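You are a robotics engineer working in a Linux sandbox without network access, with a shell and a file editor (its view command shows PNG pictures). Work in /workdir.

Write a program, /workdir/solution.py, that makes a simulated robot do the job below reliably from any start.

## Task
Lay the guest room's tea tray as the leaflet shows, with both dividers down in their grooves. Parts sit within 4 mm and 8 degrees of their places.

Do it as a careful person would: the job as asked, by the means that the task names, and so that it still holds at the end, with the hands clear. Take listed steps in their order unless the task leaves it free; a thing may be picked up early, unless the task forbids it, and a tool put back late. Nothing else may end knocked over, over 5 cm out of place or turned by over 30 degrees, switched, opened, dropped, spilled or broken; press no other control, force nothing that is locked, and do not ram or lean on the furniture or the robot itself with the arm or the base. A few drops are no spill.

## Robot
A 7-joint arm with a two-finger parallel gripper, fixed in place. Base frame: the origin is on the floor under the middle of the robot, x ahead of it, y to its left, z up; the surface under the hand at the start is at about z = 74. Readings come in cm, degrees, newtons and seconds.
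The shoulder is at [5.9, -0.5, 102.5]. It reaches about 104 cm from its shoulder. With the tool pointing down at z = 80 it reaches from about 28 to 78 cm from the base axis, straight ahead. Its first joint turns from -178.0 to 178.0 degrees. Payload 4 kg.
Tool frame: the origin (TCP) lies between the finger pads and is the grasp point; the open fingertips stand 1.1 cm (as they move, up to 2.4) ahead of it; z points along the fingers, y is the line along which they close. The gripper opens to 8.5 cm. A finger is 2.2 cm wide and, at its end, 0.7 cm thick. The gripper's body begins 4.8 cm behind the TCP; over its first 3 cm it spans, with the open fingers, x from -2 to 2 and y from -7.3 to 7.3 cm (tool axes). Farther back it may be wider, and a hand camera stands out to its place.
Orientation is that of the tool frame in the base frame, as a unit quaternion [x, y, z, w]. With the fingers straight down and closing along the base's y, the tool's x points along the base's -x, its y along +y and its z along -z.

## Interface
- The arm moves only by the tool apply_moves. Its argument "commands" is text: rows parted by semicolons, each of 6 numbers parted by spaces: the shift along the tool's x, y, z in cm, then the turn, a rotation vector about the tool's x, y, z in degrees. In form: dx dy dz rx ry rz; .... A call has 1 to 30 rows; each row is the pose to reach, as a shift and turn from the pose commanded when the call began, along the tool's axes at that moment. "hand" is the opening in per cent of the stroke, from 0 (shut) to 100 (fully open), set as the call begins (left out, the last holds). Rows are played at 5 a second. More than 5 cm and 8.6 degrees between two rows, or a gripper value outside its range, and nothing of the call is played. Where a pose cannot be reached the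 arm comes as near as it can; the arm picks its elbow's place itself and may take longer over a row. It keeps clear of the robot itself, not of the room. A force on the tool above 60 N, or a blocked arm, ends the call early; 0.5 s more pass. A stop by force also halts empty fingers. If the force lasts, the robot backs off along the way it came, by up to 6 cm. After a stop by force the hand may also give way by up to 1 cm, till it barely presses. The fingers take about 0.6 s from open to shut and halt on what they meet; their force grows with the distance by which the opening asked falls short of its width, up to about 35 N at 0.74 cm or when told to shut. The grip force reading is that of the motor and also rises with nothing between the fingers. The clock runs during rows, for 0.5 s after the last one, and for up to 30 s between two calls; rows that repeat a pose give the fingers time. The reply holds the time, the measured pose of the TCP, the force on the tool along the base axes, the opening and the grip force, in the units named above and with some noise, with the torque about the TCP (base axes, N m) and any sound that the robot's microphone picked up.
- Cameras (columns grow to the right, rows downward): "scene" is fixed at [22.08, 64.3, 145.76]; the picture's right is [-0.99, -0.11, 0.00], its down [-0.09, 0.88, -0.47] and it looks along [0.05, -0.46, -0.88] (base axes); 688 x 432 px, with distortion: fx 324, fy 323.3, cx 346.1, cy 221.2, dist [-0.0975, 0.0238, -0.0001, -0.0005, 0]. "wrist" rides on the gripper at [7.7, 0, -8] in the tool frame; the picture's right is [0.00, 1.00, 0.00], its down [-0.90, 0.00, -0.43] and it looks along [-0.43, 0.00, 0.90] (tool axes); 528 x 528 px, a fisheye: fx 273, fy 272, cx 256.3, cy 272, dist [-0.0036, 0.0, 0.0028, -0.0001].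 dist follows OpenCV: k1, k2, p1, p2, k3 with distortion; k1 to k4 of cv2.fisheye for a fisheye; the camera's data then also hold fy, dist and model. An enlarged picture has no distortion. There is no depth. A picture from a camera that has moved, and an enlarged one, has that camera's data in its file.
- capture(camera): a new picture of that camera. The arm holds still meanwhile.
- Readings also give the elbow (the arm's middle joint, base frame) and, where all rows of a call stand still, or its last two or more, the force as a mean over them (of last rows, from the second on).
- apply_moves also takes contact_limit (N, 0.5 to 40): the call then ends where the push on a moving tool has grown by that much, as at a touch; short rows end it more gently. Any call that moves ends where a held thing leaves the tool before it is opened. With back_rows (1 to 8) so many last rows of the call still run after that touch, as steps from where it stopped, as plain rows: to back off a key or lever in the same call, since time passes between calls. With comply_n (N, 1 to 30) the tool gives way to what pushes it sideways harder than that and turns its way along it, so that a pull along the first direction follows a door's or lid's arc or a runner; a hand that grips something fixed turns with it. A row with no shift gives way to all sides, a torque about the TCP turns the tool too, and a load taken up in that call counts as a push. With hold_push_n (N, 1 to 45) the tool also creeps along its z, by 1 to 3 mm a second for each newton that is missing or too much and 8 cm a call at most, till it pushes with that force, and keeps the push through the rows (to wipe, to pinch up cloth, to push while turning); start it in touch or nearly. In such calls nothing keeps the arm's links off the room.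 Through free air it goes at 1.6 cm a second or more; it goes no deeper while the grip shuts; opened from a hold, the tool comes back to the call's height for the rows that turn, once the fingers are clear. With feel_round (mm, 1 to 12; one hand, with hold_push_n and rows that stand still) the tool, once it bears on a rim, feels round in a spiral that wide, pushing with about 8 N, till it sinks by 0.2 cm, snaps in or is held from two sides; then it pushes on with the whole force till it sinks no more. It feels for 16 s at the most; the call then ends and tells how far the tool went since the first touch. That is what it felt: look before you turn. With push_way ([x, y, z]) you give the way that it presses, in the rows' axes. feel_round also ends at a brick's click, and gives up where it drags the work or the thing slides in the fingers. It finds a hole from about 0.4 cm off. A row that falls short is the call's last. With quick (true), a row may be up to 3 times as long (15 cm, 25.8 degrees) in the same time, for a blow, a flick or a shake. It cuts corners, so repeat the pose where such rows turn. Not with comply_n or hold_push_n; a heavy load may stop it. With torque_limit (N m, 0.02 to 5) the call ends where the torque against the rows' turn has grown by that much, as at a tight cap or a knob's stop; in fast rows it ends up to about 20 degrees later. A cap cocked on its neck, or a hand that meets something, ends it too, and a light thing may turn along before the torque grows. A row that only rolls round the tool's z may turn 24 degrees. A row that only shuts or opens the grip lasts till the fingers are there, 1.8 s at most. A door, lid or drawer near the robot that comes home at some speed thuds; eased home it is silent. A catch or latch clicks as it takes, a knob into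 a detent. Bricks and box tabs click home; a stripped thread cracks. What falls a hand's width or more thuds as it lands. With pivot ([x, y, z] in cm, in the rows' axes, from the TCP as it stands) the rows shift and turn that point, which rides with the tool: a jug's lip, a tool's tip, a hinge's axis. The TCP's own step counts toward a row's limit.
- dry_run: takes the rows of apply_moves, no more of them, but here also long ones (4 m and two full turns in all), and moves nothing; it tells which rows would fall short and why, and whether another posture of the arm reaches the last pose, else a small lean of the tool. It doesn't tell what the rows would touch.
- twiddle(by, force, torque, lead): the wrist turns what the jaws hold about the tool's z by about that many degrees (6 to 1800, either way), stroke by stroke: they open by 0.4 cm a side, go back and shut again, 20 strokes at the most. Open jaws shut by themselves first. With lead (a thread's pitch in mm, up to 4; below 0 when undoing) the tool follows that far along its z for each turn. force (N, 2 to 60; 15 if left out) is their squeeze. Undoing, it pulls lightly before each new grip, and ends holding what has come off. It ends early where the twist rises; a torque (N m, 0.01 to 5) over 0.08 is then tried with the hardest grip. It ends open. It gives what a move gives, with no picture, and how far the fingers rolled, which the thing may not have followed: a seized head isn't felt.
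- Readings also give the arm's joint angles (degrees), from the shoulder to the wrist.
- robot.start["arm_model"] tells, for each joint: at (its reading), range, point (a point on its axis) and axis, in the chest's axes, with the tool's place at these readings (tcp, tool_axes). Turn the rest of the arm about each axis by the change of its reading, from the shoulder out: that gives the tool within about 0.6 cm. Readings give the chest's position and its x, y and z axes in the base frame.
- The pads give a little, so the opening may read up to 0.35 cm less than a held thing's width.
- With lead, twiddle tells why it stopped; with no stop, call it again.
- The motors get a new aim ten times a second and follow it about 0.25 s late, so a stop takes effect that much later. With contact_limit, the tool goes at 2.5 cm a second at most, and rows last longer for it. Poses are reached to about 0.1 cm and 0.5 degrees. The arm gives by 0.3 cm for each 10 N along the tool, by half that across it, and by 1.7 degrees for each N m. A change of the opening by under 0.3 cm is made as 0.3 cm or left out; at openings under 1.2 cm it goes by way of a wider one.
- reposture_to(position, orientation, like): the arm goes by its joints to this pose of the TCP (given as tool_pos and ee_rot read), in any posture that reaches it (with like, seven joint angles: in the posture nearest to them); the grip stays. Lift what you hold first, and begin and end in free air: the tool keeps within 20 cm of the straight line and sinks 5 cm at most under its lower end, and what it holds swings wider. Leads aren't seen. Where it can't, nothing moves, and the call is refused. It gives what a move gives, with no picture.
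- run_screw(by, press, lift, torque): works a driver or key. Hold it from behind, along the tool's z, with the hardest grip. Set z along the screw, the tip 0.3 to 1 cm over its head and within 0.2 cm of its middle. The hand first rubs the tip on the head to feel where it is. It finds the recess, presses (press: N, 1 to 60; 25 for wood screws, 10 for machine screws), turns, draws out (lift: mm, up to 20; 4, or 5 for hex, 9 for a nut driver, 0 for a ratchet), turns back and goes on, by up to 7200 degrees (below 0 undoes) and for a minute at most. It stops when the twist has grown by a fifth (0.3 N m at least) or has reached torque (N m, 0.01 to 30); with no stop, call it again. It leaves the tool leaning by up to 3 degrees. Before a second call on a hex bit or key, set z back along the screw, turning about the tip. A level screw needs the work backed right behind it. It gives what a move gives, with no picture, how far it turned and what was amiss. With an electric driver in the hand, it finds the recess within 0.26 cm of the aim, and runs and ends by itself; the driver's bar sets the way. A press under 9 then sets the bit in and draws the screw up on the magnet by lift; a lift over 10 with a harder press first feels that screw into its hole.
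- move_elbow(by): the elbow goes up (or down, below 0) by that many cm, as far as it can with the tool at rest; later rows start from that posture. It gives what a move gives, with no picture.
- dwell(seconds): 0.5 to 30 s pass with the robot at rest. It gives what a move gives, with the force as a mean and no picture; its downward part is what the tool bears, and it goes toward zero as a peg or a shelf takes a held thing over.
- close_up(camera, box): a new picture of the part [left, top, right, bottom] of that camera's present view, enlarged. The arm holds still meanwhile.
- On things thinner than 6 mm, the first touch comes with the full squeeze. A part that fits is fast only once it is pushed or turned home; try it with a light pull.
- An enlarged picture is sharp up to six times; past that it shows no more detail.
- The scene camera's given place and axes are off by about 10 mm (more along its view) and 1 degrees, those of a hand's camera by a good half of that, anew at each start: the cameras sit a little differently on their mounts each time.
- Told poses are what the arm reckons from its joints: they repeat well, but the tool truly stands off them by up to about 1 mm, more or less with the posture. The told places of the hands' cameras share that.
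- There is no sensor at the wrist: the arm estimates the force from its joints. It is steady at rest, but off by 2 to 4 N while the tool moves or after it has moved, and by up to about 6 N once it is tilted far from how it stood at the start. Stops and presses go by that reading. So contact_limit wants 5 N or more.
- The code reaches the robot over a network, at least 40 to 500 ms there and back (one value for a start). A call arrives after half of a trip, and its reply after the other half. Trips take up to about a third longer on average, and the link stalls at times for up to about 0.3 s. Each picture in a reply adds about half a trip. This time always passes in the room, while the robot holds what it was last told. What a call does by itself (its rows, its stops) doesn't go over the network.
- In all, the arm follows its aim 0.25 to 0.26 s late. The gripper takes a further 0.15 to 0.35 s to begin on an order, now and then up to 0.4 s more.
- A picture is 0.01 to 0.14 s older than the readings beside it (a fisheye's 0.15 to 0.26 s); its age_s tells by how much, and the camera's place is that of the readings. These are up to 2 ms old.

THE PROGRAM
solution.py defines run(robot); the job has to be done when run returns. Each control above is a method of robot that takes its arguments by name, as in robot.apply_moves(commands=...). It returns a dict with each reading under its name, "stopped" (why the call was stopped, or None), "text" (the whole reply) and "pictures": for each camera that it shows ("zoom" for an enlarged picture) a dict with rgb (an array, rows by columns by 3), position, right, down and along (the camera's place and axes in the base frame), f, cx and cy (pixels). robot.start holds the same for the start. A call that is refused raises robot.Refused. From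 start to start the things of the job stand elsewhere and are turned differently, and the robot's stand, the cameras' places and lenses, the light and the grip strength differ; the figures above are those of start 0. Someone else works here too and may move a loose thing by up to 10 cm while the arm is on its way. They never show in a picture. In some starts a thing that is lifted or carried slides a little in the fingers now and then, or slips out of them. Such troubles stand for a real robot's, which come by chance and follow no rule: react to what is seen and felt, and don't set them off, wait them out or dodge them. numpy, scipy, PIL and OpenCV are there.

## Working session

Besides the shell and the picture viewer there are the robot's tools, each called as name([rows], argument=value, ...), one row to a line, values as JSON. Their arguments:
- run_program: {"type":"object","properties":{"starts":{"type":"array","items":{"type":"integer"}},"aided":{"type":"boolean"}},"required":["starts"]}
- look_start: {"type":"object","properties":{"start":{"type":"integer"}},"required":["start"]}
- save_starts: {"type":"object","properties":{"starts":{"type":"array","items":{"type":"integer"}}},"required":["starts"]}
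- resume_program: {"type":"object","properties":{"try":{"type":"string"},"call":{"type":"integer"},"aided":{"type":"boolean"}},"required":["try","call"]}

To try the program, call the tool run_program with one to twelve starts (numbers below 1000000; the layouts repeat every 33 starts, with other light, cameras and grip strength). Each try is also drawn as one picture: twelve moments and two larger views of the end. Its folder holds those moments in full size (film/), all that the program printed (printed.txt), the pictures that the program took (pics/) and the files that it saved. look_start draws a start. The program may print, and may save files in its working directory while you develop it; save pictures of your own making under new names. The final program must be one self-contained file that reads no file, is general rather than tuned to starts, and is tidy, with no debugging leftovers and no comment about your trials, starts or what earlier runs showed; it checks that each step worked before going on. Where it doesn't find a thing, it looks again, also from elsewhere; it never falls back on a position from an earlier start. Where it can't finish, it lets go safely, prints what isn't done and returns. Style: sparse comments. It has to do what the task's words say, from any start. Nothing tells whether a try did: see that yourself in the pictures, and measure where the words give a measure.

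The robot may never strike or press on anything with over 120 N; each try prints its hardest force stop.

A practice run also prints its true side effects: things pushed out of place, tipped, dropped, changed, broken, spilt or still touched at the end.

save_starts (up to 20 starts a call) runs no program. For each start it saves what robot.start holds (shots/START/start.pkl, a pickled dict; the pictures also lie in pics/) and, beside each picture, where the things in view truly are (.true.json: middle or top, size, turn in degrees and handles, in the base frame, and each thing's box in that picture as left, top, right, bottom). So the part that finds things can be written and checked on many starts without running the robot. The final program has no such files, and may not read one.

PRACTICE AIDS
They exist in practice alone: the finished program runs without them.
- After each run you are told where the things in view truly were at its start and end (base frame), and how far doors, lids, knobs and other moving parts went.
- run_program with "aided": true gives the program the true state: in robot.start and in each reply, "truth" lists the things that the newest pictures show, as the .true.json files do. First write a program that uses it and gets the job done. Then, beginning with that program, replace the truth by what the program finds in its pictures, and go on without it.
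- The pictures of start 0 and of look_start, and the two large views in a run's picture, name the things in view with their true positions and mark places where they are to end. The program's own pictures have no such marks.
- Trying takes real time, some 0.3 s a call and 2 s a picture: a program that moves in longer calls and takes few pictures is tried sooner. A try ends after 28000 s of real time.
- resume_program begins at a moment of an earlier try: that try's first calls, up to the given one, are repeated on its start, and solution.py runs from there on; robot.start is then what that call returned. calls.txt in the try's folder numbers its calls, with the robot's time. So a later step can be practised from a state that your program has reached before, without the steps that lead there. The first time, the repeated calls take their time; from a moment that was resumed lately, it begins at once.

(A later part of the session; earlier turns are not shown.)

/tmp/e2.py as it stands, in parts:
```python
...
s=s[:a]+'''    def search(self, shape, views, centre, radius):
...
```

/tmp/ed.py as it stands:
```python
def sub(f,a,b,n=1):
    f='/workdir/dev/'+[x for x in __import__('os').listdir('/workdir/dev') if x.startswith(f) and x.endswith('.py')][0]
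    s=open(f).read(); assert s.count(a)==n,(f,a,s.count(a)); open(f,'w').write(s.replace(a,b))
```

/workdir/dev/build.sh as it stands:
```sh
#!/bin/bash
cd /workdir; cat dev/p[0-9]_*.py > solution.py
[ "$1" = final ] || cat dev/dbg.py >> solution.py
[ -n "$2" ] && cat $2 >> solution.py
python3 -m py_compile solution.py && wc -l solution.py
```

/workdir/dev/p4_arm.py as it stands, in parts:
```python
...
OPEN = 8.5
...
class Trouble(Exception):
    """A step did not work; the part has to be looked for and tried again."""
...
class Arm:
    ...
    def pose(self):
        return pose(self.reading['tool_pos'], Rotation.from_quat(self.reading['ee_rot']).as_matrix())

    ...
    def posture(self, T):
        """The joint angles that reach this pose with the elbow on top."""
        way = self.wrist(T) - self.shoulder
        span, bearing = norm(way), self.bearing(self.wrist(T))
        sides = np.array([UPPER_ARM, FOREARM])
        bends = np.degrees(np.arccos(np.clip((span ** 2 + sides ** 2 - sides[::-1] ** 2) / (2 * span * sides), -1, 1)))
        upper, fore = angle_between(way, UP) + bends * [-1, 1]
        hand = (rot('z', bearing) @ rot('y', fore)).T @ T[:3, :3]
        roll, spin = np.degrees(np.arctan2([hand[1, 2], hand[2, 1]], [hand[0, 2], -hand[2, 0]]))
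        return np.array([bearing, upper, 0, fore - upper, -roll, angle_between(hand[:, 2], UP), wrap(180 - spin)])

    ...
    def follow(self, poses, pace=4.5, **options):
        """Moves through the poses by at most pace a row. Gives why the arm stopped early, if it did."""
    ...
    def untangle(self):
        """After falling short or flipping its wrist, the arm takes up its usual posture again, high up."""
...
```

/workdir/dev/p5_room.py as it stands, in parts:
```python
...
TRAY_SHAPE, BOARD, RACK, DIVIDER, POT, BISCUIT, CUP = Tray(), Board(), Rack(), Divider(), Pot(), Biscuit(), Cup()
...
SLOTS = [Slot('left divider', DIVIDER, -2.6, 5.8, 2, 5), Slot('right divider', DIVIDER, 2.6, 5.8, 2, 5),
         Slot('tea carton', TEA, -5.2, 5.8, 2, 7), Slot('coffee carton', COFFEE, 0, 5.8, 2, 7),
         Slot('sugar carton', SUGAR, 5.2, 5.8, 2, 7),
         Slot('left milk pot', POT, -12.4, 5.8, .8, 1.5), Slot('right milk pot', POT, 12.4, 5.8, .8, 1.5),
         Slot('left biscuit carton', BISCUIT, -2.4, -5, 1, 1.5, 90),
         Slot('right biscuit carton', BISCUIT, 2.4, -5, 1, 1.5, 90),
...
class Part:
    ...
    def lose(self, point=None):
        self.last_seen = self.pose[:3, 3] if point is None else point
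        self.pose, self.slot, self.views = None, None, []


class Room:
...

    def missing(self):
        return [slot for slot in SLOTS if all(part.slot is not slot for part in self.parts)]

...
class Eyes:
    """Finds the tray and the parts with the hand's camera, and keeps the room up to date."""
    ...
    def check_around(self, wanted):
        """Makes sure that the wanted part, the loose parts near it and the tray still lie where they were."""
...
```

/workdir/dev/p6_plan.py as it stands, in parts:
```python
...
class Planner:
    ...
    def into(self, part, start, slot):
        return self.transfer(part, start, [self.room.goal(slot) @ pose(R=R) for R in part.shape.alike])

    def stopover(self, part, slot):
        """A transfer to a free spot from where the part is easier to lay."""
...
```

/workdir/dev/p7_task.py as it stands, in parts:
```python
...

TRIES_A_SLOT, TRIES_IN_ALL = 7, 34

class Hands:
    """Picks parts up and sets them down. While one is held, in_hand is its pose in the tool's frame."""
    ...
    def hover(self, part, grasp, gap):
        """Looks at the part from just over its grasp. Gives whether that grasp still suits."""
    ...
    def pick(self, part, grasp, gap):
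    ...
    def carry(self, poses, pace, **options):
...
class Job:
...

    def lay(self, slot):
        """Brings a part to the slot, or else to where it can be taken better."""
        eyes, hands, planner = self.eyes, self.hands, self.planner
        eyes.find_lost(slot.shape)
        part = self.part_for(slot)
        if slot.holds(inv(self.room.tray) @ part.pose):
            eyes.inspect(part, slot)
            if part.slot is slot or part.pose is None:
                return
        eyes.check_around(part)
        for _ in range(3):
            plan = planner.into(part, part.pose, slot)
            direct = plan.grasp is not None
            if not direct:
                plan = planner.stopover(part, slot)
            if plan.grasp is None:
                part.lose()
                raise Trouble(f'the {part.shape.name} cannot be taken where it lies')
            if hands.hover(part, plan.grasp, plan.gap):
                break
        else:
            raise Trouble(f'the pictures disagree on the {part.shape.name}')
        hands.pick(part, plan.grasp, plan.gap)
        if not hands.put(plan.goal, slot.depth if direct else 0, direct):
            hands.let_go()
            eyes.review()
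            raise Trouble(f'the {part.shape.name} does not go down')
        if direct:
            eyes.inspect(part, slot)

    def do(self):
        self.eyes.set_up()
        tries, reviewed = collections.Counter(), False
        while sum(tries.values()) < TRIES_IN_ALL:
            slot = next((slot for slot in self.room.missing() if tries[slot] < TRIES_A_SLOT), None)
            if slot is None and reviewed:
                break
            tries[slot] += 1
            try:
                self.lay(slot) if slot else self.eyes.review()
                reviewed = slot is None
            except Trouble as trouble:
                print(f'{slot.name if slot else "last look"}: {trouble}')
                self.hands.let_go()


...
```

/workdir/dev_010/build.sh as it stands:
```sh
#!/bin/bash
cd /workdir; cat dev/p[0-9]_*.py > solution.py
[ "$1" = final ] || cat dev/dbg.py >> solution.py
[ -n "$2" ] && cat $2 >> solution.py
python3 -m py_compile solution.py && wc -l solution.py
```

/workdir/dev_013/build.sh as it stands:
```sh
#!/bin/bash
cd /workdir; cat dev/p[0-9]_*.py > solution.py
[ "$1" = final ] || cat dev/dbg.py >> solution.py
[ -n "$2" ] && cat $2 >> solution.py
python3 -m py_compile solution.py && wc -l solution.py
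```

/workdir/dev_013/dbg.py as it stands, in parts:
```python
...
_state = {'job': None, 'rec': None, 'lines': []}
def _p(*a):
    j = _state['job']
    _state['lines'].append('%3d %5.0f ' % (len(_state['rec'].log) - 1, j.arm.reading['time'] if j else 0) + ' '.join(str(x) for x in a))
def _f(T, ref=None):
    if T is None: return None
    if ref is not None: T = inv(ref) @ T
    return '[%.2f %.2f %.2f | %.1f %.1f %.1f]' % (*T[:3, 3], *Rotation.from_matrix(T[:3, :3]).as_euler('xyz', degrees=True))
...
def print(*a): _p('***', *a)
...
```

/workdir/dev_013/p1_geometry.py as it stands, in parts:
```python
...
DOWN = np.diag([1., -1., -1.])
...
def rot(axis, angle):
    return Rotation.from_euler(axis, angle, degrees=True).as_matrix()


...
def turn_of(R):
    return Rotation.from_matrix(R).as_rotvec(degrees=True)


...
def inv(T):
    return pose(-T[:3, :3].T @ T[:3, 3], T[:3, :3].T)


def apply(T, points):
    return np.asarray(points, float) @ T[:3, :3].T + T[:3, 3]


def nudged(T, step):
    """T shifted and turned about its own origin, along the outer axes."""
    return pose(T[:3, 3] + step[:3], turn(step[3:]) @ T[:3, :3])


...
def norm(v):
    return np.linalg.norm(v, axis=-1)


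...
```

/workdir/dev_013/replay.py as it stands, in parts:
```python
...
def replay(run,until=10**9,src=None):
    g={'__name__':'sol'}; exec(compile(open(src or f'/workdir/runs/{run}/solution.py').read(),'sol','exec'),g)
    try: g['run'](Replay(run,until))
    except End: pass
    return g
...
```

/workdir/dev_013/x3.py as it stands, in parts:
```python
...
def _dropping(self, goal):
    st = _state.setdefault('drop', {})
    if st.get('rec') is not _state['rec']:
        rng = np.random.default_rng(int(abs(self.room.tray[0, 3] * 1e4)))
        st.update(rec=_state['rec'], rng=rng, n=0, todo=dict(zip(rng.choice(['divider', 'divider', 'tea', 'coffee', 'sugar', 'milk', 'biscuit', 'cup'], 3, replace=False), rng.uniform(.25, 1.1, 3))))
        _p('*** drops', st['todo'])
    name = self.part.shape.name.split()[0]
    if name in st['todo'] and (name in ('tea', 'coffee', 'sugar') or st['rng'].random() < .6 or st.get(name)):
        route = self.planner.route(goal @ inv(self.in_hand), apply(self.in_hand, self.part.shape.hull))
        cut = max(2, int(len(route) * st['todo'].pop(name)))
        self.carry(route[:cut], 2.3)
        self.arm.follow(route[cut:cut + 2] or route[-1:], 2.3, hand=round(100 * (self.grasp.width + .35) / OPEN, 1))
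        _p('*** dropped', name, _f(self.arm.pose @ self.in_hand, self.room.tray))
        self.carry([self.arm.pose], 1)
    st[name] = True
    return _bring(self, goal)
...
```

```bash
cd /workdir; cat > /tmp/e5.py <<'EOF'
import sys,re; sys.path.insert(0,'/tmp')
from ed import sub
sub('p7','''        eyes.check_around(part)
        for _ in range(3):
            plan = planner.into(part, part.pose, slot)
            direct = plan.grasp is not None
            if not direct:
                plan = planner.stopover(part, slot)
            if plan.grasp is None:
                part.lose()
                raise Trouble(f'the {part.shape.name} cannot be taken where it lies')
            if hands.hover(part, plan.grasp, plan.gap):
                break
        else:
            raise Trouble(f'the pictures disagree on the {part.shape.name}')
        hands.pick(part, plan.grasp, plan.gap)
''','''        eyes.check_around(part)
        for _ in range(3):
            taken, plan, direct = self.next_move(part, slot)
            if hands.hover(taken, plan.grasp, plan.gap):
                break
        else:
            raise Trouble(f'the pictures disagree on the {taken.shape.name}')
        hands.pick(taken, plan.grasp, plan.gap)
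''')
sub('p7','''            raise Trouble(f'the {part.shape.name} does not go down')''','''            raise Trouble(f'the {taken.shape.name} does not go down')''')
sub('p7','''    def lay(self, slot):
        """Brings a part to the slot, or else to where it can be taken better."""
        eyes, hands, planner = self.eyes, self.hands, self.planner
''','''    def next_move(self, part, slot):
        """The part goes to its slot, or else to where it can be taken better, or else a neighbour makes way.

        Gives the part to take, its transfer, and whether that ends in the slot.
        """
        plan = self.planner.into(part, part.pose, slot)
        if plan.grasp is not None:
            return part, plan, True
        for other in self.room.loose_near(part):
            plan = self.planner.stopover(other, next(s for s in [slot] + SLOTS if s.shape is other.shape))
            if plan.grasp is not None:
                return other, plan, False
        part.lose()
        raise Trouble(f'the {part.shape.name} cannot be taken where it lies')

    def lay(self, slot):
        eyes, hands = self.eyes, self.hands
''')
sub('p5','''    def missing(self):''','''    def loose_near(self, part):
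        """The part itself and its loose neighbours, the nearest first."""
        apart = {p: norm((p.pose - part.pose)[:2, 3]) for p in self.parts if p.slot is None and p.pose is not None}
        return sorted((p for p in apart if apart[p] < 13), key=apart.get)

    def missing(self):''')
sub('p7','''            slot = next((slot for slot in self.room.missing() if tries[slot] < TRIES_A_SLOT), None)
''','''            slots = [slot for slot in self.room.missing() if tries[slot] < TRIES_A_SLOT]
            slot = min(slots, key=lambda slot: tries[slot] // TRIES_IN_TURN, default=None)
''')
sub('p7',"TRIES_A_SLOT, TRIES_IN_ALL = 7, 34","# A slot that has had its tries in turn waits till the others are done.\nTRIES_IN_TURN, TRIES_A_SLOT, TRIES_IN_ALL = 7, 10, 40")
EOF
python3 /tmp/e5.py; cat > dev/x4.py <<'EOF'


_CAP = 2300
TRIES_IN_ALL = 60
_bring = Hands.bring
def _dropping(self, goal):
    st = _state.setdefault('drop', {})
    if st.get('rec') is not _state['rec']:
        st.update(rec=_state['rec'], rng=np.random.default_rng(int(abs(self.room.tray[0, 3] * 1e4))), done=[])
    if self.part not in st['done'] and len(st['done']) < 11:
        st['done'].append(self.part)
        if st['rng'].random() < (1 if self.part.shape is DIVIDER else .7):
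            route = self.planner.route(goal @ inv(self.in_hand), apply(self.in_hand, self.part.shape.hull))
            dense = [self.arm.pose]
            for G in route:
                last = dense[-1]; step = np.r_[G[:3, 3] - last[:3, 3], turn_of(G[:3, :3] @ last[:3, :3].T)]
                n = int(max(norm(step[:3]) / 2.3, norm(step[3:]) / 8.1)) + 1
                dense += [nudged(last, step * k / n) for k in range(1, n + 1)]
            cut = min(int(st['rng'].integers(3, 13)), len(dense) - 2)
            self.carry(dense[1:cut], 2.31)
            self.arm.follow(dense[cut:cut + 3], 2.31, hand=round(100 * (self.grasp.width + .35) / OPEN, 1))
            _p('*** dropped', self.part.shape.name, cut, _f(self.arm.pose @ self.in_hand, self.room.tray))
            self.carry([self.arm.pose], 1)
    return _bring(self, goal)
Hands.bring = _dropping
_set_up = Eyes.set_up
def _flipped(self):
    _set_up(self)
    if self.room.parts[2].pose[0, 3] > 55:
        R = rot('z', 45); high = pose(self.arm.shoulder + R @ [45, 0, 2], rot('z', 130) @ DOWN)
        self.arm.follow(self.planner.route(high))
        try:
            self.arm.reading = self.arm.robot.reposture_to(position=high[:3, 3].tolist(), orientation=Rotation.from_matrix(high[:3, :3]).as_quat().tolist(), like=[35, 40, -60, 70, -130, -90, -80])
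        except self.arm.robot.Refused as e: _p('*** refused', e)
        _p('*** flipped', self.arm.reading['joint angles']); self.arm.untangle(); _p('*** untangled', self.arm.reading['joint angles'])
Eyes.set_up = _flipped
EOF
cat >> dev/dbg.py <<'EOF'
_ut = Arm.untangle
def _untangle(self):
    q = self.reading['joint angles']; was = self.fell_short or q[5] < 0; _ut(self)
    if was: _p(' UNTANGLE', q, self.reading['joint angles'])
Arm.untangle = _untangle
EOF
bash dev/build.sh dev dev/x4.py; cat /tmp/fake.py | head -40
```

```text
1858 solution.py
import sys; sys.path.insert(0,'/workdir/dev')
import pickle,json,glob,os,numpy as np
from PIL import Image
from replay import *
from scipy.spatial.transform import Rotation as Ro
# dry check of the wrapper: perfect arm, pictures from an earlier run in order
class Fake:
    class Refused(Exception): pass
    def __init__(s):
        s.start=pickle.load(open('/workdir/shots/0/start.pkl','rb')); s.r=dict(s.start,pictures={})
        s.F=sorted(glob.glob('/workdir/runs/007_start0/pics/*_zoom.png'),key=lambda f:int(os.path.basename(f).split('_')[0]))
    def close_up(s,**k):
        f=s.F.pop(0); return dict(stopped=None,pictures={'zoom':dict(json.load(open(f[:-3]+'json')),rgb=np.array(Image.open(f).convert('RGB')))})
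    def apply_moves(s,commands,hand=None,**k):
        v=np.array(commands.split(';')[-1].split(),float); R=Ro.from_quat(s.r['ee_rot'])
        s.r=dict(s.r,tool_pos=s.r['tool_pos']+R.apply(v[:3]),ee_rot=(R*Ro.from_rotvec(v[3:],degrees=True)).as_quat(),time=s.r['time']+8)
        if hand is not None: s.r.update(opening=hand*.085,gripper_force=20*(hand<65))
        return s.r
os.chdir('/tmp'); g={}; exec(open('/workdir/solution.py').read(),g); g['run'](Fake())
```

```bash
cd /workdir; bash dev/build.sh dev; cp solution.py /tmp/s_dev.py; bash dev/build.sh dev dev/x4.py; cat > /tmp/sm.py <<'EOF'
import sys; sys.path.insert(0,'/workdir/dev')
from replay import *
g=replay(sys.argv[1],int(sys.argv[2]) if len(sys.argv)>2 else 10**9,src='/tmp/s_dev.py')
print('\n'.join(l[:170] for l in g['_state']['lines'] if 'INSPECT' in l or '***' in l or 'Trace' in l or 'UNT' in l or 'search' in l))
EOF
cd /tmp; (OMP_NUM_THREADS=1 python3 /tmp/sm.py 012_start3 > /tmp/s1.log 2>&1 &) ; OMP_NUM_THREADS=1 python3 /tmp/sm.py 012_start0 | tail -18; sleep 20; tail -8 /tmp/s1.log
```

```text
1822 solution.py
1858 solution.py
 17    30  search biscuit carton [32.07 -11.46 0.90 | 0.0 -0.0 139.4] 0.92 0.84 0.9s
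 17    30  search biscuit carton [-34.38 6.95 0.90 | 0.0 0.0 104.8] 0.91 0.82 0.9s
 17    30  search cup [23.66 8.24 3.20 | -0.0 0.0 -29.7] 0.92 0.99 1.3s
 17    30  search cup [-21.46 -6.00 3.19 | 0.0 -0.0 174.9] 0.92 0.91 1.4s
 36    78  INSPECT left divider OK [0.01 0.01 0.00 | 0.0 0.0 179.9] 0.80/143 tray [-0.03 -0.02 0.01 | -0.0 0.0 0.0] 0.94/575
 55   118  INSPECT right divider OK [0.00 -0.03 -0.00 | -0.0 0.0 179.9] 0.79/143 tray [0.01 -0.03 0.01 | 0.0 -0.0 -0.1] 0.91/576
 74   160  INSPECT tea carton OK [0.03 -0.04 0.00 | -0.0 0.0 179.8] 0.89/318 tray [-0.01 -0.02 0.01 | 0.0 0.0 0.1] 0.91/451
 93   201  INSPECT coffee carton OK [0.04 0.02 0.00 | -0.0 0.0 179.5] 0.90/280 tray [0.00 -0.02 0.02 | 0.0 -0.0 -0.1] 0.86/589
112   242  INSPECT sugar carton OK [0.05 0.01 0.00 | -0.0 0.0 179.4] 0.89/282 tray [0.03 -0.02 0.01 | 0.0 -0.0 -0.2] 0.85/462
132   284  INSPECT left milk pot OK [0.01 0.01 -0.00 | 0.0 -0.0 -20.0] 0.95/126 tray [-0.02 -0.03 0.01 | 0.0 0.0 -0.1] 0.86/220
137   294 *** right milk pot: the milk pot is no longer there
144   310  search milk pot [25.79 -7.59 1.25 | 0.0 0.0 45.1] 0.92 0.84 0.5s
163   348  INSPECT right milk pot OK [0.05 -0.04 -0.00 | 0.0 0.0 60.0] 0.95/126 tray [0.00 -0.06 0.00 | 0.0 -0.0 -0.0] 0.82/235
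182   387  INSPECT left biscuit carton OK [-0.06 -0.10 -0.00 | 0.0 0.0 0.2] 0.88/193 tray [0.01 -0.03 0.01 | -0.0 -0.0 -0.0] 0.84/338
201   423  INSPECT right biscuit carton OK [0.01 -0.06 0.00 | 0.0 -0.0 0.2] 0.88/194 tray [-0.00 -0.01 0.01 | -0.0 -0.0 -0.1] 0.85/316
220   459  INSPECT left cup OK [0.05 -0.04 0.00 | -0.0 0.0 0.5] 0.73/97 tray [-0.02 0.01 0.00 | -0.0 0.0 0.1] 0.84/242
239   496  INSPECT right cup OK [-0.01 -0.03 -0.00 | 0.0 -0.0 0.5] 0.76/97 tray [0.03 -0.06 0.00 | -0.0 -0.0 -0.0] 0.86/234
245   508 *** The tray is laid.
 77   144  INSPECT tea carton OK [0.10 -0.05 0.00 | -0.0 0.0 179.3] 0.90/307 tray [0.01 -0.01 0.01 | -0.0 0.0 0.0] 0.93/553
 96   182  INSPECT coffee carton OK [-0.13 -0.06 0.00 | 0.0 0.0 0.0] 0.90/292 tray [0.01 -0.02 0.01 | -0.0 -0.0 -0.0] 0.85/526
115   216  INSPECT sugar carton OK [0.07 -0.07 0.00 | 0.0 0.0 179.3] 0.88/288 tray [-0.00 0.01 0.01 | 0.0 -0.0 -0.1] 0.90/458
134   253  INSPECT left milk pot OK [-0.02 -0.10 -0.00 | -0.0 0.0 20.0] 0.93/126 tray [0.01 -0.01 0.00 | -0.0 0.0 -0.0] 0.82/211
153   288  INSPECT right milk pot OK [0.11 -0.03 -0.00 | -0.0 -0.0 -180.0] 0.94/126 tray [-0.00 0.02 0.01 | 0.0 -0.0 -0.1] 0.81/195
163   306 *** left biscuit carton: the biscuit carton was not caught
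170   320  search biscuit carton [-27.52 -4.69 0.91 | -0.0 -0.0 56.5] 0.91 0.89 0.8s
174   330 *** left biscuit carton: the hand does not get to the biscuit carton
```

run_program(starts=[35,37,38,39,41,42,45,46], aided=true)

```text
start 35: the program ran to its end; ended at 923 s after 413 calls; force stops 0; side effects: none; picture: runs/014_start35/film.png
truly, at the start (base frame, cm): divider middle [29.1, 53.6, 78.0], turned -45.0 degrees; small cup middle [9.3, 39.6, 78.1], turned 10.0 degrees; milk pot middle [15.6, 60.5, 76.2], turned 70.0 degrees; biscuit carton middle [10.4, 56.7, 75.6], turned -45.0 degrees; divider middle [31.7, 51.1, 78.0], turned -45.0 degrees; small cup middle [65.8, 21.9, 78.1], turned -37.0 degrees; milk pot middle [45.3, 2.8, 76.2], turned -86.0 degrees; biscuit carton middle [53.7, 0.7, 75.8], turned 58.0 degrees; tea stick carton middle [59.2, 9.7, 79.3], turned -13.0 degrees; coffee stick carton middle [24.3, 62.3, 79.3], turned -156.0 degrees; sugar stick carton middle [65.3, 6.7, 79.3], turned -62.0 degrees; blue work board middle [39.2, 29.3, 75.4], turned -45.0 degrees; tea tray middle [41.0, 31.1, 77.4], turned -45.0 degrees
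truly, at the end (base frame, cm): divider middle [46.9, 33.4, 79.4], turned -45.0 degrees; small cup middle [29.4, 36.0, 79.2], turned 135.0 degrees; milk pot middle [36.3, 44.1, 77.0], turned 43.0 degrees; biscuit carton middle [35.9, 29.3, 76.8], turned -134.0 degrees; divider middle [43.3, 37.1, 79.4], turned -45.0 degrees; small cup middle [45.9, 19.5, 79.2], turned -45.0 degrees; milk pot middle [53.9, 26.5, 77.0], turned -77.0 degrees; biscuit carton middle [39.2, 25.8, 76.8], turned 46.0 degrees; tea stick carton middle [41.4, 38.9, 81.3], turned -45.0 degrees; coffee stick carton middle [45.1, 35.2, 81.3], turned 135.0 degrees; sugar stick carton middle [48.7, 31.5, 81.3], turned -44.0 degrees; tea tray middle [41.0, 31.1, 77.4], turned -45.0 degrees; blue work board middle [39.2, 29.3, 75.4], turned -45.0 degrees; tea tray leaflet middle [57.3, 54.9, 87.3], turned -46.0 degrees; towel middle [84.2, 21.5, 76.4], its own corners [[88.5, 31.7, 74.3], [93.5, 21.5, 74.3], [85.7, 9.2, 76.9], [78.0, 29.5, 74.5]], 24% lying open
* dropped coffee carton 5 [-27.98 9.35 9.03 | 0.1 0.1 56.2]
154   372 *** coffee carton: the coffee carton slipped out
190   449 *** dropped sugar carton 3 [30.43 0.75 7.18 | -0.2 0.0 164.7]
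192   451 *** sugar carton: the sugar carton slipped out
243   562 *** right milk pot: the milk pot is no longer there
280   637 *** dropped biscuit carton 9 [-23.17 -4.07 3.95 | 5.0 -5.1 -39.9]
282   639 *** left biscuit carton: the biscuit carton slipped out
338   750 *** dropped cup 5 [-25.42 -15.21 5.85 | 0.1 -0.2 81.5]
340   752 *** left cup: the cup slipped out
378   830 *** dropped cup 10 [13.54 -0.16 8.83 | 0.1 -0.2 2.0]
380   832 *** right cup: the cup slipped out
413   923 *** The tray is laid.

start 37: the program ran to its end; ended at 1201 s after 539 calls; force stops 0; side effects: none; picture: runs/014_start37/film.png
truly, at the start (base frame, cm): divider middle [32.7, 50.1, 78.0], turned -45.0 degrees; small cup middle [38.0, 8.3, 78.1], turned 101.0 degrees; milk pot middle [6.8, 46.9, 75.7], turned -151.0 degrees; biscuit carton middle [16.1, 38.0, 75.8], turned 54.0 degrees; divider middle [35.2, 47.5, 78.0], turned -45.0 degrees; small cup middle [72.7, 13.9, 78.1], turned 40.0 degrees; milk pot middle [50.5, 0.7, 76.2], turned 157.0 degrees; biscuit carton middle [57.9, -3.9, 75.8], turned -127.0 degrees; tea stick carton middle [62.6, 3.1, 79.3], turned 27.0 degrees; coffee stick carton middle [26.2, 39.2, 79.3], turned 107.0 degrees; sugar stick carton middle [56.9, 9.5, 79.3], turned -39.0 degrees; tea tray middle [44.5, 27.6, 77.4], turned -45.0 degrees; blue work board middle [42.8, 25.8, 75.4], turned -45.0 degrees; tea tray leaflet middle [59.7, 53.2, 87.3], turned -39.0 degrees
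truly, at the end (base frame, cm): divider middle [21.0, 53.6, 75.1], turned 88.0 degrees; small cup middle [32.9, 32.4, 79.2], turned 136.0 degrees; milk pot middle [39.9, 40.4, 77.0], turned 156.0 degrees; biscuit carton middle [39.4, 25.8, 76.8], turned 46.0 degrees; divider middle [46.8, 33.5, 79.4], turned -45.0 degrees; small cup middle [49.5, 16.0, 79.2], turned -45.0 degrees; milk pot middle [57.4, 22.9, 77.0], turned 174.0 degrees; biscuit carton middle [42.7, 22.3, 76.8], turned -136.0 degrees; tea stick carton middle [44.9, 35.4, 81.3], turned -44.0 degrees; coffee stick carton middle [48.6, 31.7, 81.3], turned -45.0 degrees; sugar stick carton middle [52.3, 28.0, 81.3], turned -45.0 degrees; tea tray middle [44.6, 27.6, 77.4], turned -45.0 degrees; blue work board middle [42.8, 25.8, 75.4], turned -45.0 degrees; tea tray leaflet middle [59.7, 53.2, 87.3], turned -39.0 degrees; towel middle [87.7, 18.0, 76.4], its own corners [[92.1, 28.1, 74.3], [97.0, 17.9, 74.3], [89.3, 5.6, 76.9], [81.5, 26.0, 74.5]], 24% lying open
sugar carton 8 [11.69 1.84 11.87 | -0.1 0.1 -177.4]
311   720 *** sugar carton: the sugar carton slipped out
350   798 *** dropped milk pot 11 [-22.87 -1.22 3.97 | -1.9 -7.5 17.6]
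352   801 *** left milk pot: the milk pot slipped out
445   974 *** dropped cup 8 [1.25 -12.56 8.08 | -0.2 -0.0 161.5]
447   977 *** left cup: the cup slipped out
483  1051 *** dropped cup 8 [18.82 1.32 7.30 | 0.6 -0.0 39.2]
485  1053 *** right cup: the cup slipped out
513  1109 *** right divider: the divider cannot be taken where it lies
522  1149 *** right divider: the divider cannot be taken where it lies
531  1189 *** right divider: the divider cannot be taken where it lies
538  1201 *** Not done: right divider

start 38: the program ran to its end; ended at 1358 s after 739 calls; force stops 0; side effects: none; picture: runs/014_start38/film.png
truly, at the start (base frame, cm): divider middle [39.7, 50.1, 78.0], turned -45.0 degrees; small cup middle [30.8, 21.8, 78.1], turned -12.0 degrees; milk pot middle [27.4, 55.9, 76.2], turned 135.0 degrees; biscuit carton middle [18.1, 39.0, 75.8], turned -70.0 degrees; divider middle [42.3, 47.5, 78.0], turned -45.0 degrees; small cup middle [75.5, 14.2, 78.1], turned -11.0 degrees; milk pot middle [56.9, 3.2, 76.2], turned -45.0 degrees; biscuit carton middle [68.7, -2.5, 75.8], turned -24.0 degrees; tea stick carton middle [72.8, 4.2, 79.3], turned -49.0 degrees; coffee stick carton middle [28.1, 67.0, 75.7], turned 115.0 degrees; sugar stick carton middle [64.1, 7.1, 79.3], turned 47.0 degrees; blue work board middle [49.9, 25.8, 75.4], turned -45.0 degrees; tea tray middle [51.6, 27.6, 77.4], turned -45.0 degrees
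truly, at the end (base frame, cm): divider middle [53.8, 33.5, 79.4], turned -45.0 degrees; small cup middle [40.1, 32.4, 79.2], turned 135.0 degrees; milk pot middle [47.0, 40.4, 77.0], turned 115.0 degrees; biscuit carton middle [46.5, 25.8, 76.8], turned -134.0 degrees; divider middle [57.5, 29.9, 79.4], turned 135.0 degrees; small cup middle [56.6, 16.0, 79.2], turned -45.0 degrees; milk pot middle [64.4, 22.9, 77.0], turned -29.0 degrees; biscuit carton middle [49.9, 22.3, 76.8], turned 45.0 degrees; tea stick carton middle [51.9, 35.4, 81.3], turned -45.0 degrees; coffee stick carton middle [55.6, 31.6, 81.3], turned -45.0 degrees; sugar stick carton middle [59.5, 28.0, 81.3], turned 134.0 degrees; tea tray middle [51.6, 27.6, 77.4], turned -45.0 degrees; blue work board middle [49.9, 25.8, 75.4], turned -45.0 degrees; tea tray leaflet middle [70.2, 53.7, 87.3], turned -31.0 degrees; towel middle [94.8, 18.0, 76.4], its own corners [[99.2, 28.1, 74.3], [104.1, 17.9, 74.3], [96.3, 5.6, 76.9], [88.6, 26.0, 74.5]], 24% lying open
ot 11 [-24.80 4.35 9.64 | 0.1 0.4 32.6]
497   898 *** left milk pot: the milk pot slipped out
509   922 *** left milk pot: the milk pot is no longer there
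566  1023 *** dropped biscuit carton 3 [-27.90 -14.26 3.54 | 0.2 -0.0 -33.7]
568  1025 *** left biscuit carton: the biscuit carton slipped out
604  1088 *** dropped biscuit carton 10 [16.90 -6.89 5.11 | 0.2 -0.3 58.1]
606  1090 *** right biscuit carton: the biscuit carton slipped out
643  1159 *** dropped cup 8 [-11.47 -15.22 6.17 | -0.1 0.3 77.5]
645  1161 *** left cup: the cup slipped out
703  1278 *** dropped divider 6 [-16.41 6.83 9.79 | 0.0 0.1 -179.9]
705  1280 *** left divider: the divider slipped out
738  1358 *** The tray is laid.

start 39: the program ran to its end; ended at 1410 s after 730 calls; force stops 0; side effects: none; picture: runs/014_start39/film.png
truly, at the start (base frame, cm): divider middle [36.2, 53.6, 78.0], turned -45.0 degrees; small cup middle [15.9, 41.4, 78.1], turned -25.0 degrees; milk pot middle [28.5, 29.8, 76.2], turned 169.0 degrees; biscuit carton middle [39.5, 61.7, 75.6], turned -155.0 degrees; divider middle [38.7, 51.1, 78.0], turned -45.0 degrees; small cup middle [74.7, 15.8, 78.1], turned 155.0 degrees; milk pot middle [53.4, 6.7, 76.2], turned -45.0 degrees; biscuit carton middle [57.8, 1.6, 75.8], turned 1.0 degrees; tea stick carton middle [65.3, 6.7, 79.3], turned 117.0 degrees; coffee stick carton middle [19.7, 56.2, 79.3], turned -130.0 degrees; sugar stick carton middle [58.6, 11.2, 79.3], turned -63.0 degrees; tea tray middle [48.1, 31.1, 77.4], turned -45.0 degrees; blue work board middle [46.3, 29.3, 75.4], turned -45.0 degrees
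truly, at the end (base frame, cm): divider middle [50.3, 37.1, 79.4], turned -45.0 degrees; small cup middle [36.4, 35.9, 79.2], turned 135.0 degrees; milk pot middle [43.5, 44.0, 77.0], turned 157.0 degrees; biscuit carton middle [43.0, 29.3, 76.8], turned -135.0 degrees; divider middle [54.0, 33.3, 79.4], turned 135.0 degrees; small cup middle [53.0, 19.4, 79.2], turned -45.0 degrees; milk pot middle [60.9, 26.4, 77.0], turned 93.0 degrees; biscuit carton middle [46.2, 25.9, 76.8], turned 43.0 degrees; tea stick carton middle [48.6, 39.1, 81.3], turned 131.0 degrees; coffee stick carton middle [52.2, 35.2, 81.3], turned 135.0 degrees; sugar stick carton middle [55.9, 31.6, 81.3], turned 135.0 degrees; tea tray middle [48.1, 31.1, 77.4], turned -45.0 degrees; blue work board middle [46.3, 29.3, 75.4], turned -45.0 degrees; tea tray leaflet middle [72.0, 50.0, 87.3], turned -36.0 degrees; towel middle [91.2, 21.5, 76.4], its own corners [[95.6, 31.7, 74.3], [100.6, 21.5, 74.3], [92.8, 9.2, 76.9], [85.1, 29.5, 74.5]], 24% lying open
 | 0.0 -0.0 -0.2] 0.85/464
498   973 *** dropped milk pot 10 [-12.44 1.63 5.25 | -0.0 0.5 41.2]
500   975 *** left milk pot: the milk pot slipped out
536  1040 *** dropped milk pot 12 [12.38 5.77 5.24 | -0.1 -0.1 60.3]
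538  1042 *** right milk pot: the milk pot slipped out
574  1114 *** dropped biscuit carton 6 [-29.07 10.84 6.50 | 1.8 -8.2 -104.2]
576  1116 *** left biscuit carton: the biscuit carton slipped out
618  1194 *** dropped biscuit carton 4 [21.77 -12.01 3.49 | 0.0 0.0 55.8]
620  1196 *** right biscuit carton: the biscuit carton slipped out
656  1264 *** dropped cup 8 [-26.84 -13.52 6.18 | -0.3 -0.4 -25.4]
658  1266 *** left cup: the cup slipped out
730  1410 *** The tray is laid.

start 41: the program ran to its end; ended at 1136 s after 480 calls; force stops 0; side effects: none; picture: runs/014_start41/film.png
truly, at the start (base frame, cm): divider middle [43.3, 53.6, 78.0], turned -45.0 degrees; small cup middle [37.0, 22.3, 78.1], turned -82.0 degrees; milk pot middle [35.2, 59.7, 76.2], turned 164.0 degrees; biscuit carton middle [21.1, 42.4, 75.8], turned 80.0 degrees; divider middle [45.8, 51.1, 78.0], turned -45.0 degrees; small cup middle [84.4, 13.1, 78.1], turned 120.0 degrees; milk pot middle [61.8, 3.8, 76.2], turned 73.0 degrees; biscuit carton middle [71.8, 0.3, 75.8], turned -124.0 degrees; tea stick carton middle [72.6, 15.5, 79.3], turned 59.0 degrees; coffee stick carton middle [28.8, 33.3, 79.3], turned 30.0 degrees; sugar stick carton middle [65.1, 10.8, 79.3], turned -113.0 degrees
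truly, at the end (base frame, cm): divider middle [61.1, 33.3, 79.4], turned -45.0 degrees; small cup middle [43.4, 36.0, 79.2], turned 136.0 degrees; milk pot middle [50.4, 44.0, 77.0], turned 138.0 degrees; biscuit carton middle [49.9, 29.3, 76.8], turned 44.0 degrees; divider middle [57.4, 37.0, 79.4], turned -45.0 degrees; small cup middle [59.9, 19.5, 79.2], turned -45.0 degrees; milk pot middle [68.0, 26.4, 77.0], turned 90.0 degrees; biscuit carton middle [53.4, 25.8, 76.8], turned -135.0 degrees; tea stick carton middle [55.6, 38.8, 81.3], turned 135.0 degrees; coffee stick carton middle [59.2, 35.2, 81.3], turned -45.0 degrees; sugar stick carton middle [62.8, 31.5, 81.3], turned -45.0 degrees; tea tray middle [55.2, 31.1, 77.4], turned -45.0 degrees; blue work board middle [53.4, 29.3, 75.4], turned -45.0 degrees; tea tray leaflet middle [75.3, 52.5, 87.3], turned -46.0 degrees; towel middle [98.3, 21.5, 76.4], its own corners [[102.7, 31.7, 74.3], [107.6, 21.5, 74.3], [99.9, 9.2, 76.9], [92.1, 29.5, 74.5]], 24% lying open
 tea carton slipped out
227   565 *** dropped sugar carton 6 [14.04 -1.36 9.53 | 0.0 -0.1 142.8]
229   568 *** sugar carton: the sugar carton slipped out
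306   754 *** dropped milk pot 10 [15.48 0.25 5.37 | -0.2 0.1 55.9]
308   757 *** right milk pot: the milk pot slipped out
345   838 *** dropped biscuit carton 3 [-28.19 -14.67 3.74 | 0.0 0.0 120.4]
347   840 *** left biscuit carton: the biscuit carton slipped out
383   922 *** dropped biscuit carton 8 [20.07 -7.86 4.37 | 0.1 0.2 -83.6]
385   924 *** right biscuit carton: the biscuit carton slipped out
442  1048 *** dropped cup 3 [33.41 6.71 6.09 | -1.4 -4.4 154.3]
444  1050 *** right cup: the cup slipped out
479  1135 *** The tray is laid.

start 42: the program ran to its end; ended at 993 s after 443 calls; force stops 0; side effects: none; picture: runs/014_start42/film.png
truly, at the start (base frame, cm): divider middle [43.3, 60.7, 78.0], turned -45.0 degrees; small cup middle [27.5, 39.6, 78.1], turned -154.0 degrees; milk pot middle [38.7, 33.3, 76.2], turned 150.0 degrees; biscuit carton middle [32.8, 58.5, 75.8], turned 63.0 degrees; divider middle [45.8, 58.1, 78.0], turned -45.0 degrees; small cup middle [74.5, 25.9, 78.1], turned 34.0 degrees; milk pot middle [60.5, 13.8, 76.2], turned -45.0 degrees; biscuit carton middle [85.1, 19.9, 75.8], turned -126.0 degrees; tea stick carton middle [70.1, 14.1, 79.3], turned -31.0 degrees; coffee stick carton middle [41.0, 69.7, 79.3], turned 39.0 degrees; sugar stick carton middle [62.9, 7.5, 79.3], turned -11.0 degrees; blue work board middle [53.4, 36.4, 75.4], turned -45.0 degrees; tea tray middle [55.2, 38.2, 77.4], turned -45.0 degrees
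truly, at the end (base frame, cm): divider middle [61.1, 40.5, 79.4], turned -45.0 degrees; small cup middle [43.6, 43.0, 79.2], turned 134.0 degrees; milk pot middle [50.4, 51.0, 77.0], turned 146.0 degrees; biscuit carton middle [49.9, 36.4, 76.8], turned 46.0 degrees; divider middle [57.4, 44.1, 79.4], turned -44.0 degrees; small cup middle [60.0, 26.5, 79.2], turned -45.0 degrees; milk pot middle [67.9, 33.6, 77.0], turned -32.0 degrees; biscuit carton middle [53.3, 32.9, 76.8], turned -134.0 degrees; tea stick carton middle [55.6, 45.9, 81.3], turned -45.0 degrees; coffee stick carton middle [59.2, 42.3, 81.3], turned -45.0 degrees; sugar stick carton middle [62.9, 38.6, 81.3], turned -45.0 degrees; tea tray middle [55.2, 38.2, 77.4], turned -45.0 degrees; blue work board middle [53.4, 36.4, 75.4], turned -45.0 degrees; tea tray leaflet middle [70.9, 62.6, 87.3], turned -51.0 degrees; towel middle [98.3, 28.6, 76.4], its own corners [[102.7, 38.7, 74.3], [107.6, 28.6, 74.3], [99.9, 16.3, 76.9], [92.1, 36.6, 74.5]], 24% lying open
5]
132   319 *** tea carton: the tea carton slipped out
168   395 *** dropped coffee carton 4 [-28.22 11.42 9.19 | 0.7 1.6 73.5]
170   397 *** coffee carton: the coffee carton slipped out
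244   553 *** dropped milk pot 9 [14.94 0.00 5.23 | 0.2 0.2 55.7]
246   556 *** right milk pot: the milk pot slipped out
282   623 *** dropped biscuit carton 5 [-21.63 -2.47 3.63 | 0.0 -0.4 102.7]
284   625 *** left biscuit carton: the biscuit carton slipped out
339   736 *** dropped cup 9 [-12.55 -8.31 7.95 | 0.7 -0.6 -160.7]
342   741 *** left cup: the cup slipped out
393   881 *** dropped cup 10 [13.50 -2.31 7.46 | 0.1 1.5 24.1]
395   884 *** right cup: the cup slipped out
443   992 *** The tray is laid.

start 45: the program ran to its end; ended at 1263 s after 595 calls; force stops 0; side effects: none; picture: runs/014_start45/film.png
truly, at the start (base frame, cm): divider middle [36.2, 67.7, 78.0], turned -45.0 degrees; small cup middle [35.6, 33.0, 78.1], turned -34.0 degrees; milk pot middle [23.3, 60.3, 76.2], turned 64.0 degrees; biscuit carton middle [8.1, 61.8, 75.6], turned 18.0 degrees; divider middle [38.7, 65.2, 78.0], turned -45.0 degrees; small cup middle [71.1, 32.6, 78.1], turned -75.0 degrees; milk pot middle [58.6, 20.3, 76.2], turned -131.0 degrees; biscuit carton middle [59.8, 9.6, 75.8], turned 162.0 degrees; tea stick carton middle [54.4, 15.3, 79.3], turned 121.0 degrees; coffee stick carton middle [18.6, 48.6, 79.3], turned 104.0 degrees; sugar stick carton middle [64.8, 25.0, 79.3], turned -53.0 degrees; blue work board middle [46.3, 43.5, 75.4], turned -45.0 degrees; tea tray middle [48.1, 45.3, 77.4], turned -45.0 degrees
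truly, at the end (base frame, cm): divider middle [50.4, 51.2, 79.4], turned -45.0 degrees; small cup middle [36.5, 50.0, 79.2], turned 136.0 degrees; milk pot middle [43.5, 58.1, 77.0], turned 55.0 degrees; biscuit carton middle [42.8, 43.5, 76.8], turned 45.0 degrees; divider middle [54.0, 47.6, 79.4], turned -45.0 degrees; small cup middle [19.3, 53.2, 77.0], turned -90.0 degrees; milk pot middle [60.9, 40.6, 77.0], turned -116.0 degrees; biscuit carton middle [46.2, 40.0, 76.8], turned -135.0 degrees; tea stick carton middle [48.5, 53.0, 81.3], turned 135.0 degrees; coffee stick carton middle [52.3, 49.3, 81.3], turned 135.0 degrees; sugar stick carton middle [55.8, 45.7, 81.3], turned -45.0 degrees; tea tray middle [48.1, 45.2, 77.4], turned -45.0 degrees; blue work board middle [46.3, 43.5, 75.4], turned -45.0 degrees; tea tray leaflet middle [62.3, 74.0, 87.3], turned -53.0 degrees; towel middle [91.2, 35.6, 76.4], its own corners [[95.6, 45.8, 74.3], [100.6, 35.6, 74.3], [92.8, 23.3, 76.9], [85.1, 43.7, 74.5]], 24% lying open
ee carton: the coffee carton slipped out
237   490 *** dropped milk pot 8 [-18.71 0.75 5.21 | -0.0 0.1 29.8]
239   492 *** left milk pot: the milk pot slipped out
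294   600 *** dropped biscuit carton 6 [-30.13 -13.51 4.11 | -10.3 -4.1 69.6]
296   602 *** left biscuit carton: the biscuit carton slipped out
332   673 *** dropped biscuit carton 6 [23.73 -13.23 3.56 | 0.0 -0.0 -133.1]
334   676 *** right biscuit carton: the biscuit carton slipped out
370   744 *** dropped cup 9 [-4.43 -13.97 7.01 | -0.4 0.1 63.3]
372   747 *** left cup: the cup slipped out
408   825 *** dropped cup 4 [19.81 4.69 6.60 | 0.2 -0.2 -21.4]
410   827 *** right cup: the cup slipped out
595  1262 *** Not done: right cup

start 46: the program ran to its end; ended at 1351 s after 543 calls; force stops 0; side effects: none; picture: runs/014_start46/film.png
truly, at the start (base frame, cm): divider middle [39.7, 57.1, 78.0], turned -45.0 degrees; small cup middle [24.3, 44.3, 78.1], turned 32.0 degrees; milk pot middle [22.8, 57.4, 76.2], turned 126.0 degrees; biscuit carton middle [15.2, 54.4, 75.6], turned -96.0 degrees; divider middle [42.3, 54.6, 78.0], turned -45.0 degrees; small cup middle [77.5, 19.8, 78.1], turned -87.0 degrees; milk pot middle [56.9, 10.3, 76.2], turned -45.0 degrees; biscuit carton middle [61.9, 2.5, 75.8], turned -102.0 degrees; tea stick carton middle [70.7, 4.7, 79.3], turned 15.0 degrees; coffee stick carton middle [33.7, 51.8, 79.3], turned -136.0 degrees; sugar stick carton middle [64.0, 16.6, 79.3], turned -39.0 degrees
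truly, at the end (base frame, cm): divider middle [57.6, 37.0, 79.4], turned -45.0 degrees; small cup middle [40.1, 39.5, 79.2], turned 135.0 degrees; milk pot middle [46.9, 47.5, 77.0], turned 102.0 degrees; biscuit carton middle [46.4, 32.8, 76.8], turned -135.0 degrees; divider middle [53.9, 40.6, 79.4], turned -45.0 degrees; small cup middle [56.4, 23.0, 79.2], turned -45.0 degrees; milk pot middle [64.5, 30.0, 77.0], turned -24.0 degrees; biscuit carton middle [49.8, 29.4, 76.8], turned -135.0 degrees; tea stick carton middle [52.0, 42.4, 81.3], turned -45.0 degrees; coffee stick carton middle [55.7, 38.7, 81.3], turned 134.0 degrees; sugar stick carton middle [59.3, 35.2, 81.3], turned -45.0 degrees; tea tray middle [51.6, 34.6, 77.4], turned -45.0 degrees; blue work board middle [49.9, 32.9, 75.4], turned -45.0 degrees; tea tray leaflet middle [71.8, 59.6, 87.3], turned -47.0 degrees; towel middle [94.8, 25.0, 76.4], its own corners [[99.2, 35.2, 74.3], [104.1, 25.0, 74.3], [96.3, 12.7, 76.9], [88.6, 33.0, 74.5]], 24% lying open
on slipped out
282   754 *** dropped sugar carton 5 [14.98 0.03 9.23 | -0.1 -0.0 -176.4]
284   756 *** sugar carton: the sugar carton slipped out
339   883 *** dropped milk pot 7 [16.68 -3.81 5.22 | -0.3 -0.4 52.7]
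341   886 *** right milk pot: the milk pot slipped out
377   966 *** dropped biscuit carton 7 [-33.39 -10.56 9.26 | 11.0 -5.3 -57.3]
379   969 *** left biscuit carton: the biscuit carton slipped out
415  1053 *** dropped biscuit carton 9 [16.18 -10.19 5.22 | -0.2 -0.1 -73.7]
417  1056 *** right biscuit carton: the biscuit carton slipped out
453  1135 *** dropped cup 7 [-20.21 -10.72 5.94 | -0.1 -0.0 116.1]
455  1138 *** left cup: the cup slipped out
543  1350 *** The tray is laid.
```

```bash
cd /workdir; cp -r dev dev_014 2>/dev/null; ls; ls dev; wc -l dev/p*.py; cat dev/build.sh; ls /tmp/*.py
```

```text
__pycache__
dev
dev_010
dev_013
dev_014
pics
runs
shots
solution.py
start0
base.py
build.sh
cal_all.py
cases
cases.py
data.py
dbg.py
e1.py
e2.py
e3.py
e4.py
fit0.py
gather.py
lib.py
offline.py
old
p1_geometry.py
p2_shapes.py
p3_vision.py
p4_arm.py
p5_room.py
p6_plan.py
p7_task.py
pics.py
replay.py
tc.py
util.py
x1.py
x2.py
x3.py
x4.py
  125 dev/p1_geometry.py
  297 dev/p2_shapes.py
  390 dev/p3_vision.py
  173 dev/p4_arm.py
  384 dev/p5_room.py
  156 dev/p6_plan.py
  228 dev/p7_task.py
    6 dev/pics.py
 1759 total
#!/bin/bash
cd /workdir; cat dev/p[0-9]_*.py > solution.py
[ "$1" = final ] || cat dev/dbg.py >> solution.py
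[ -n "$2" ] && cat $2 >> solution.py
python3 -m py_compile solution.py && wc -l solution.py
/tmp/c1.py
/tmp/c2.py
/tmp/c3.py
/tmp/c4.py
/tmp/calls.py
/tmp/cl.py
/tmp/cups.py
/tmp/e1.py
/tmp/e2.py
/tmp/e3.py
/tmp/e4.py
/tmp/e5.py
/tmp/ed.py
/tmp/f1.py
/tmp/f2.py
/tmp/fake.py
/tmp/gr.py
/tmp/gr2.py
/tmp/h.py
/tmp/lp.py
/tmp/m.py
/tmp/m2.py
/tmp/pl.py
/tmp/pl2.py
/tmp/po.py
/tmp/r.py
/tmp/reg.py
/tmp/s_dev.py
/tmp/sm.py
/tmp/t.py
/tmp/t10.py
/tmp/t11.py
/tmp/t12.py
/tmp/t13.py
/tmp/t2.py
/tmp/t3.py
/tmp/t7.py
/tmp/t8.py
/tmp/t9.py
/tmp/tt.py
/tmp/v.py
/tmp/v2.py
```

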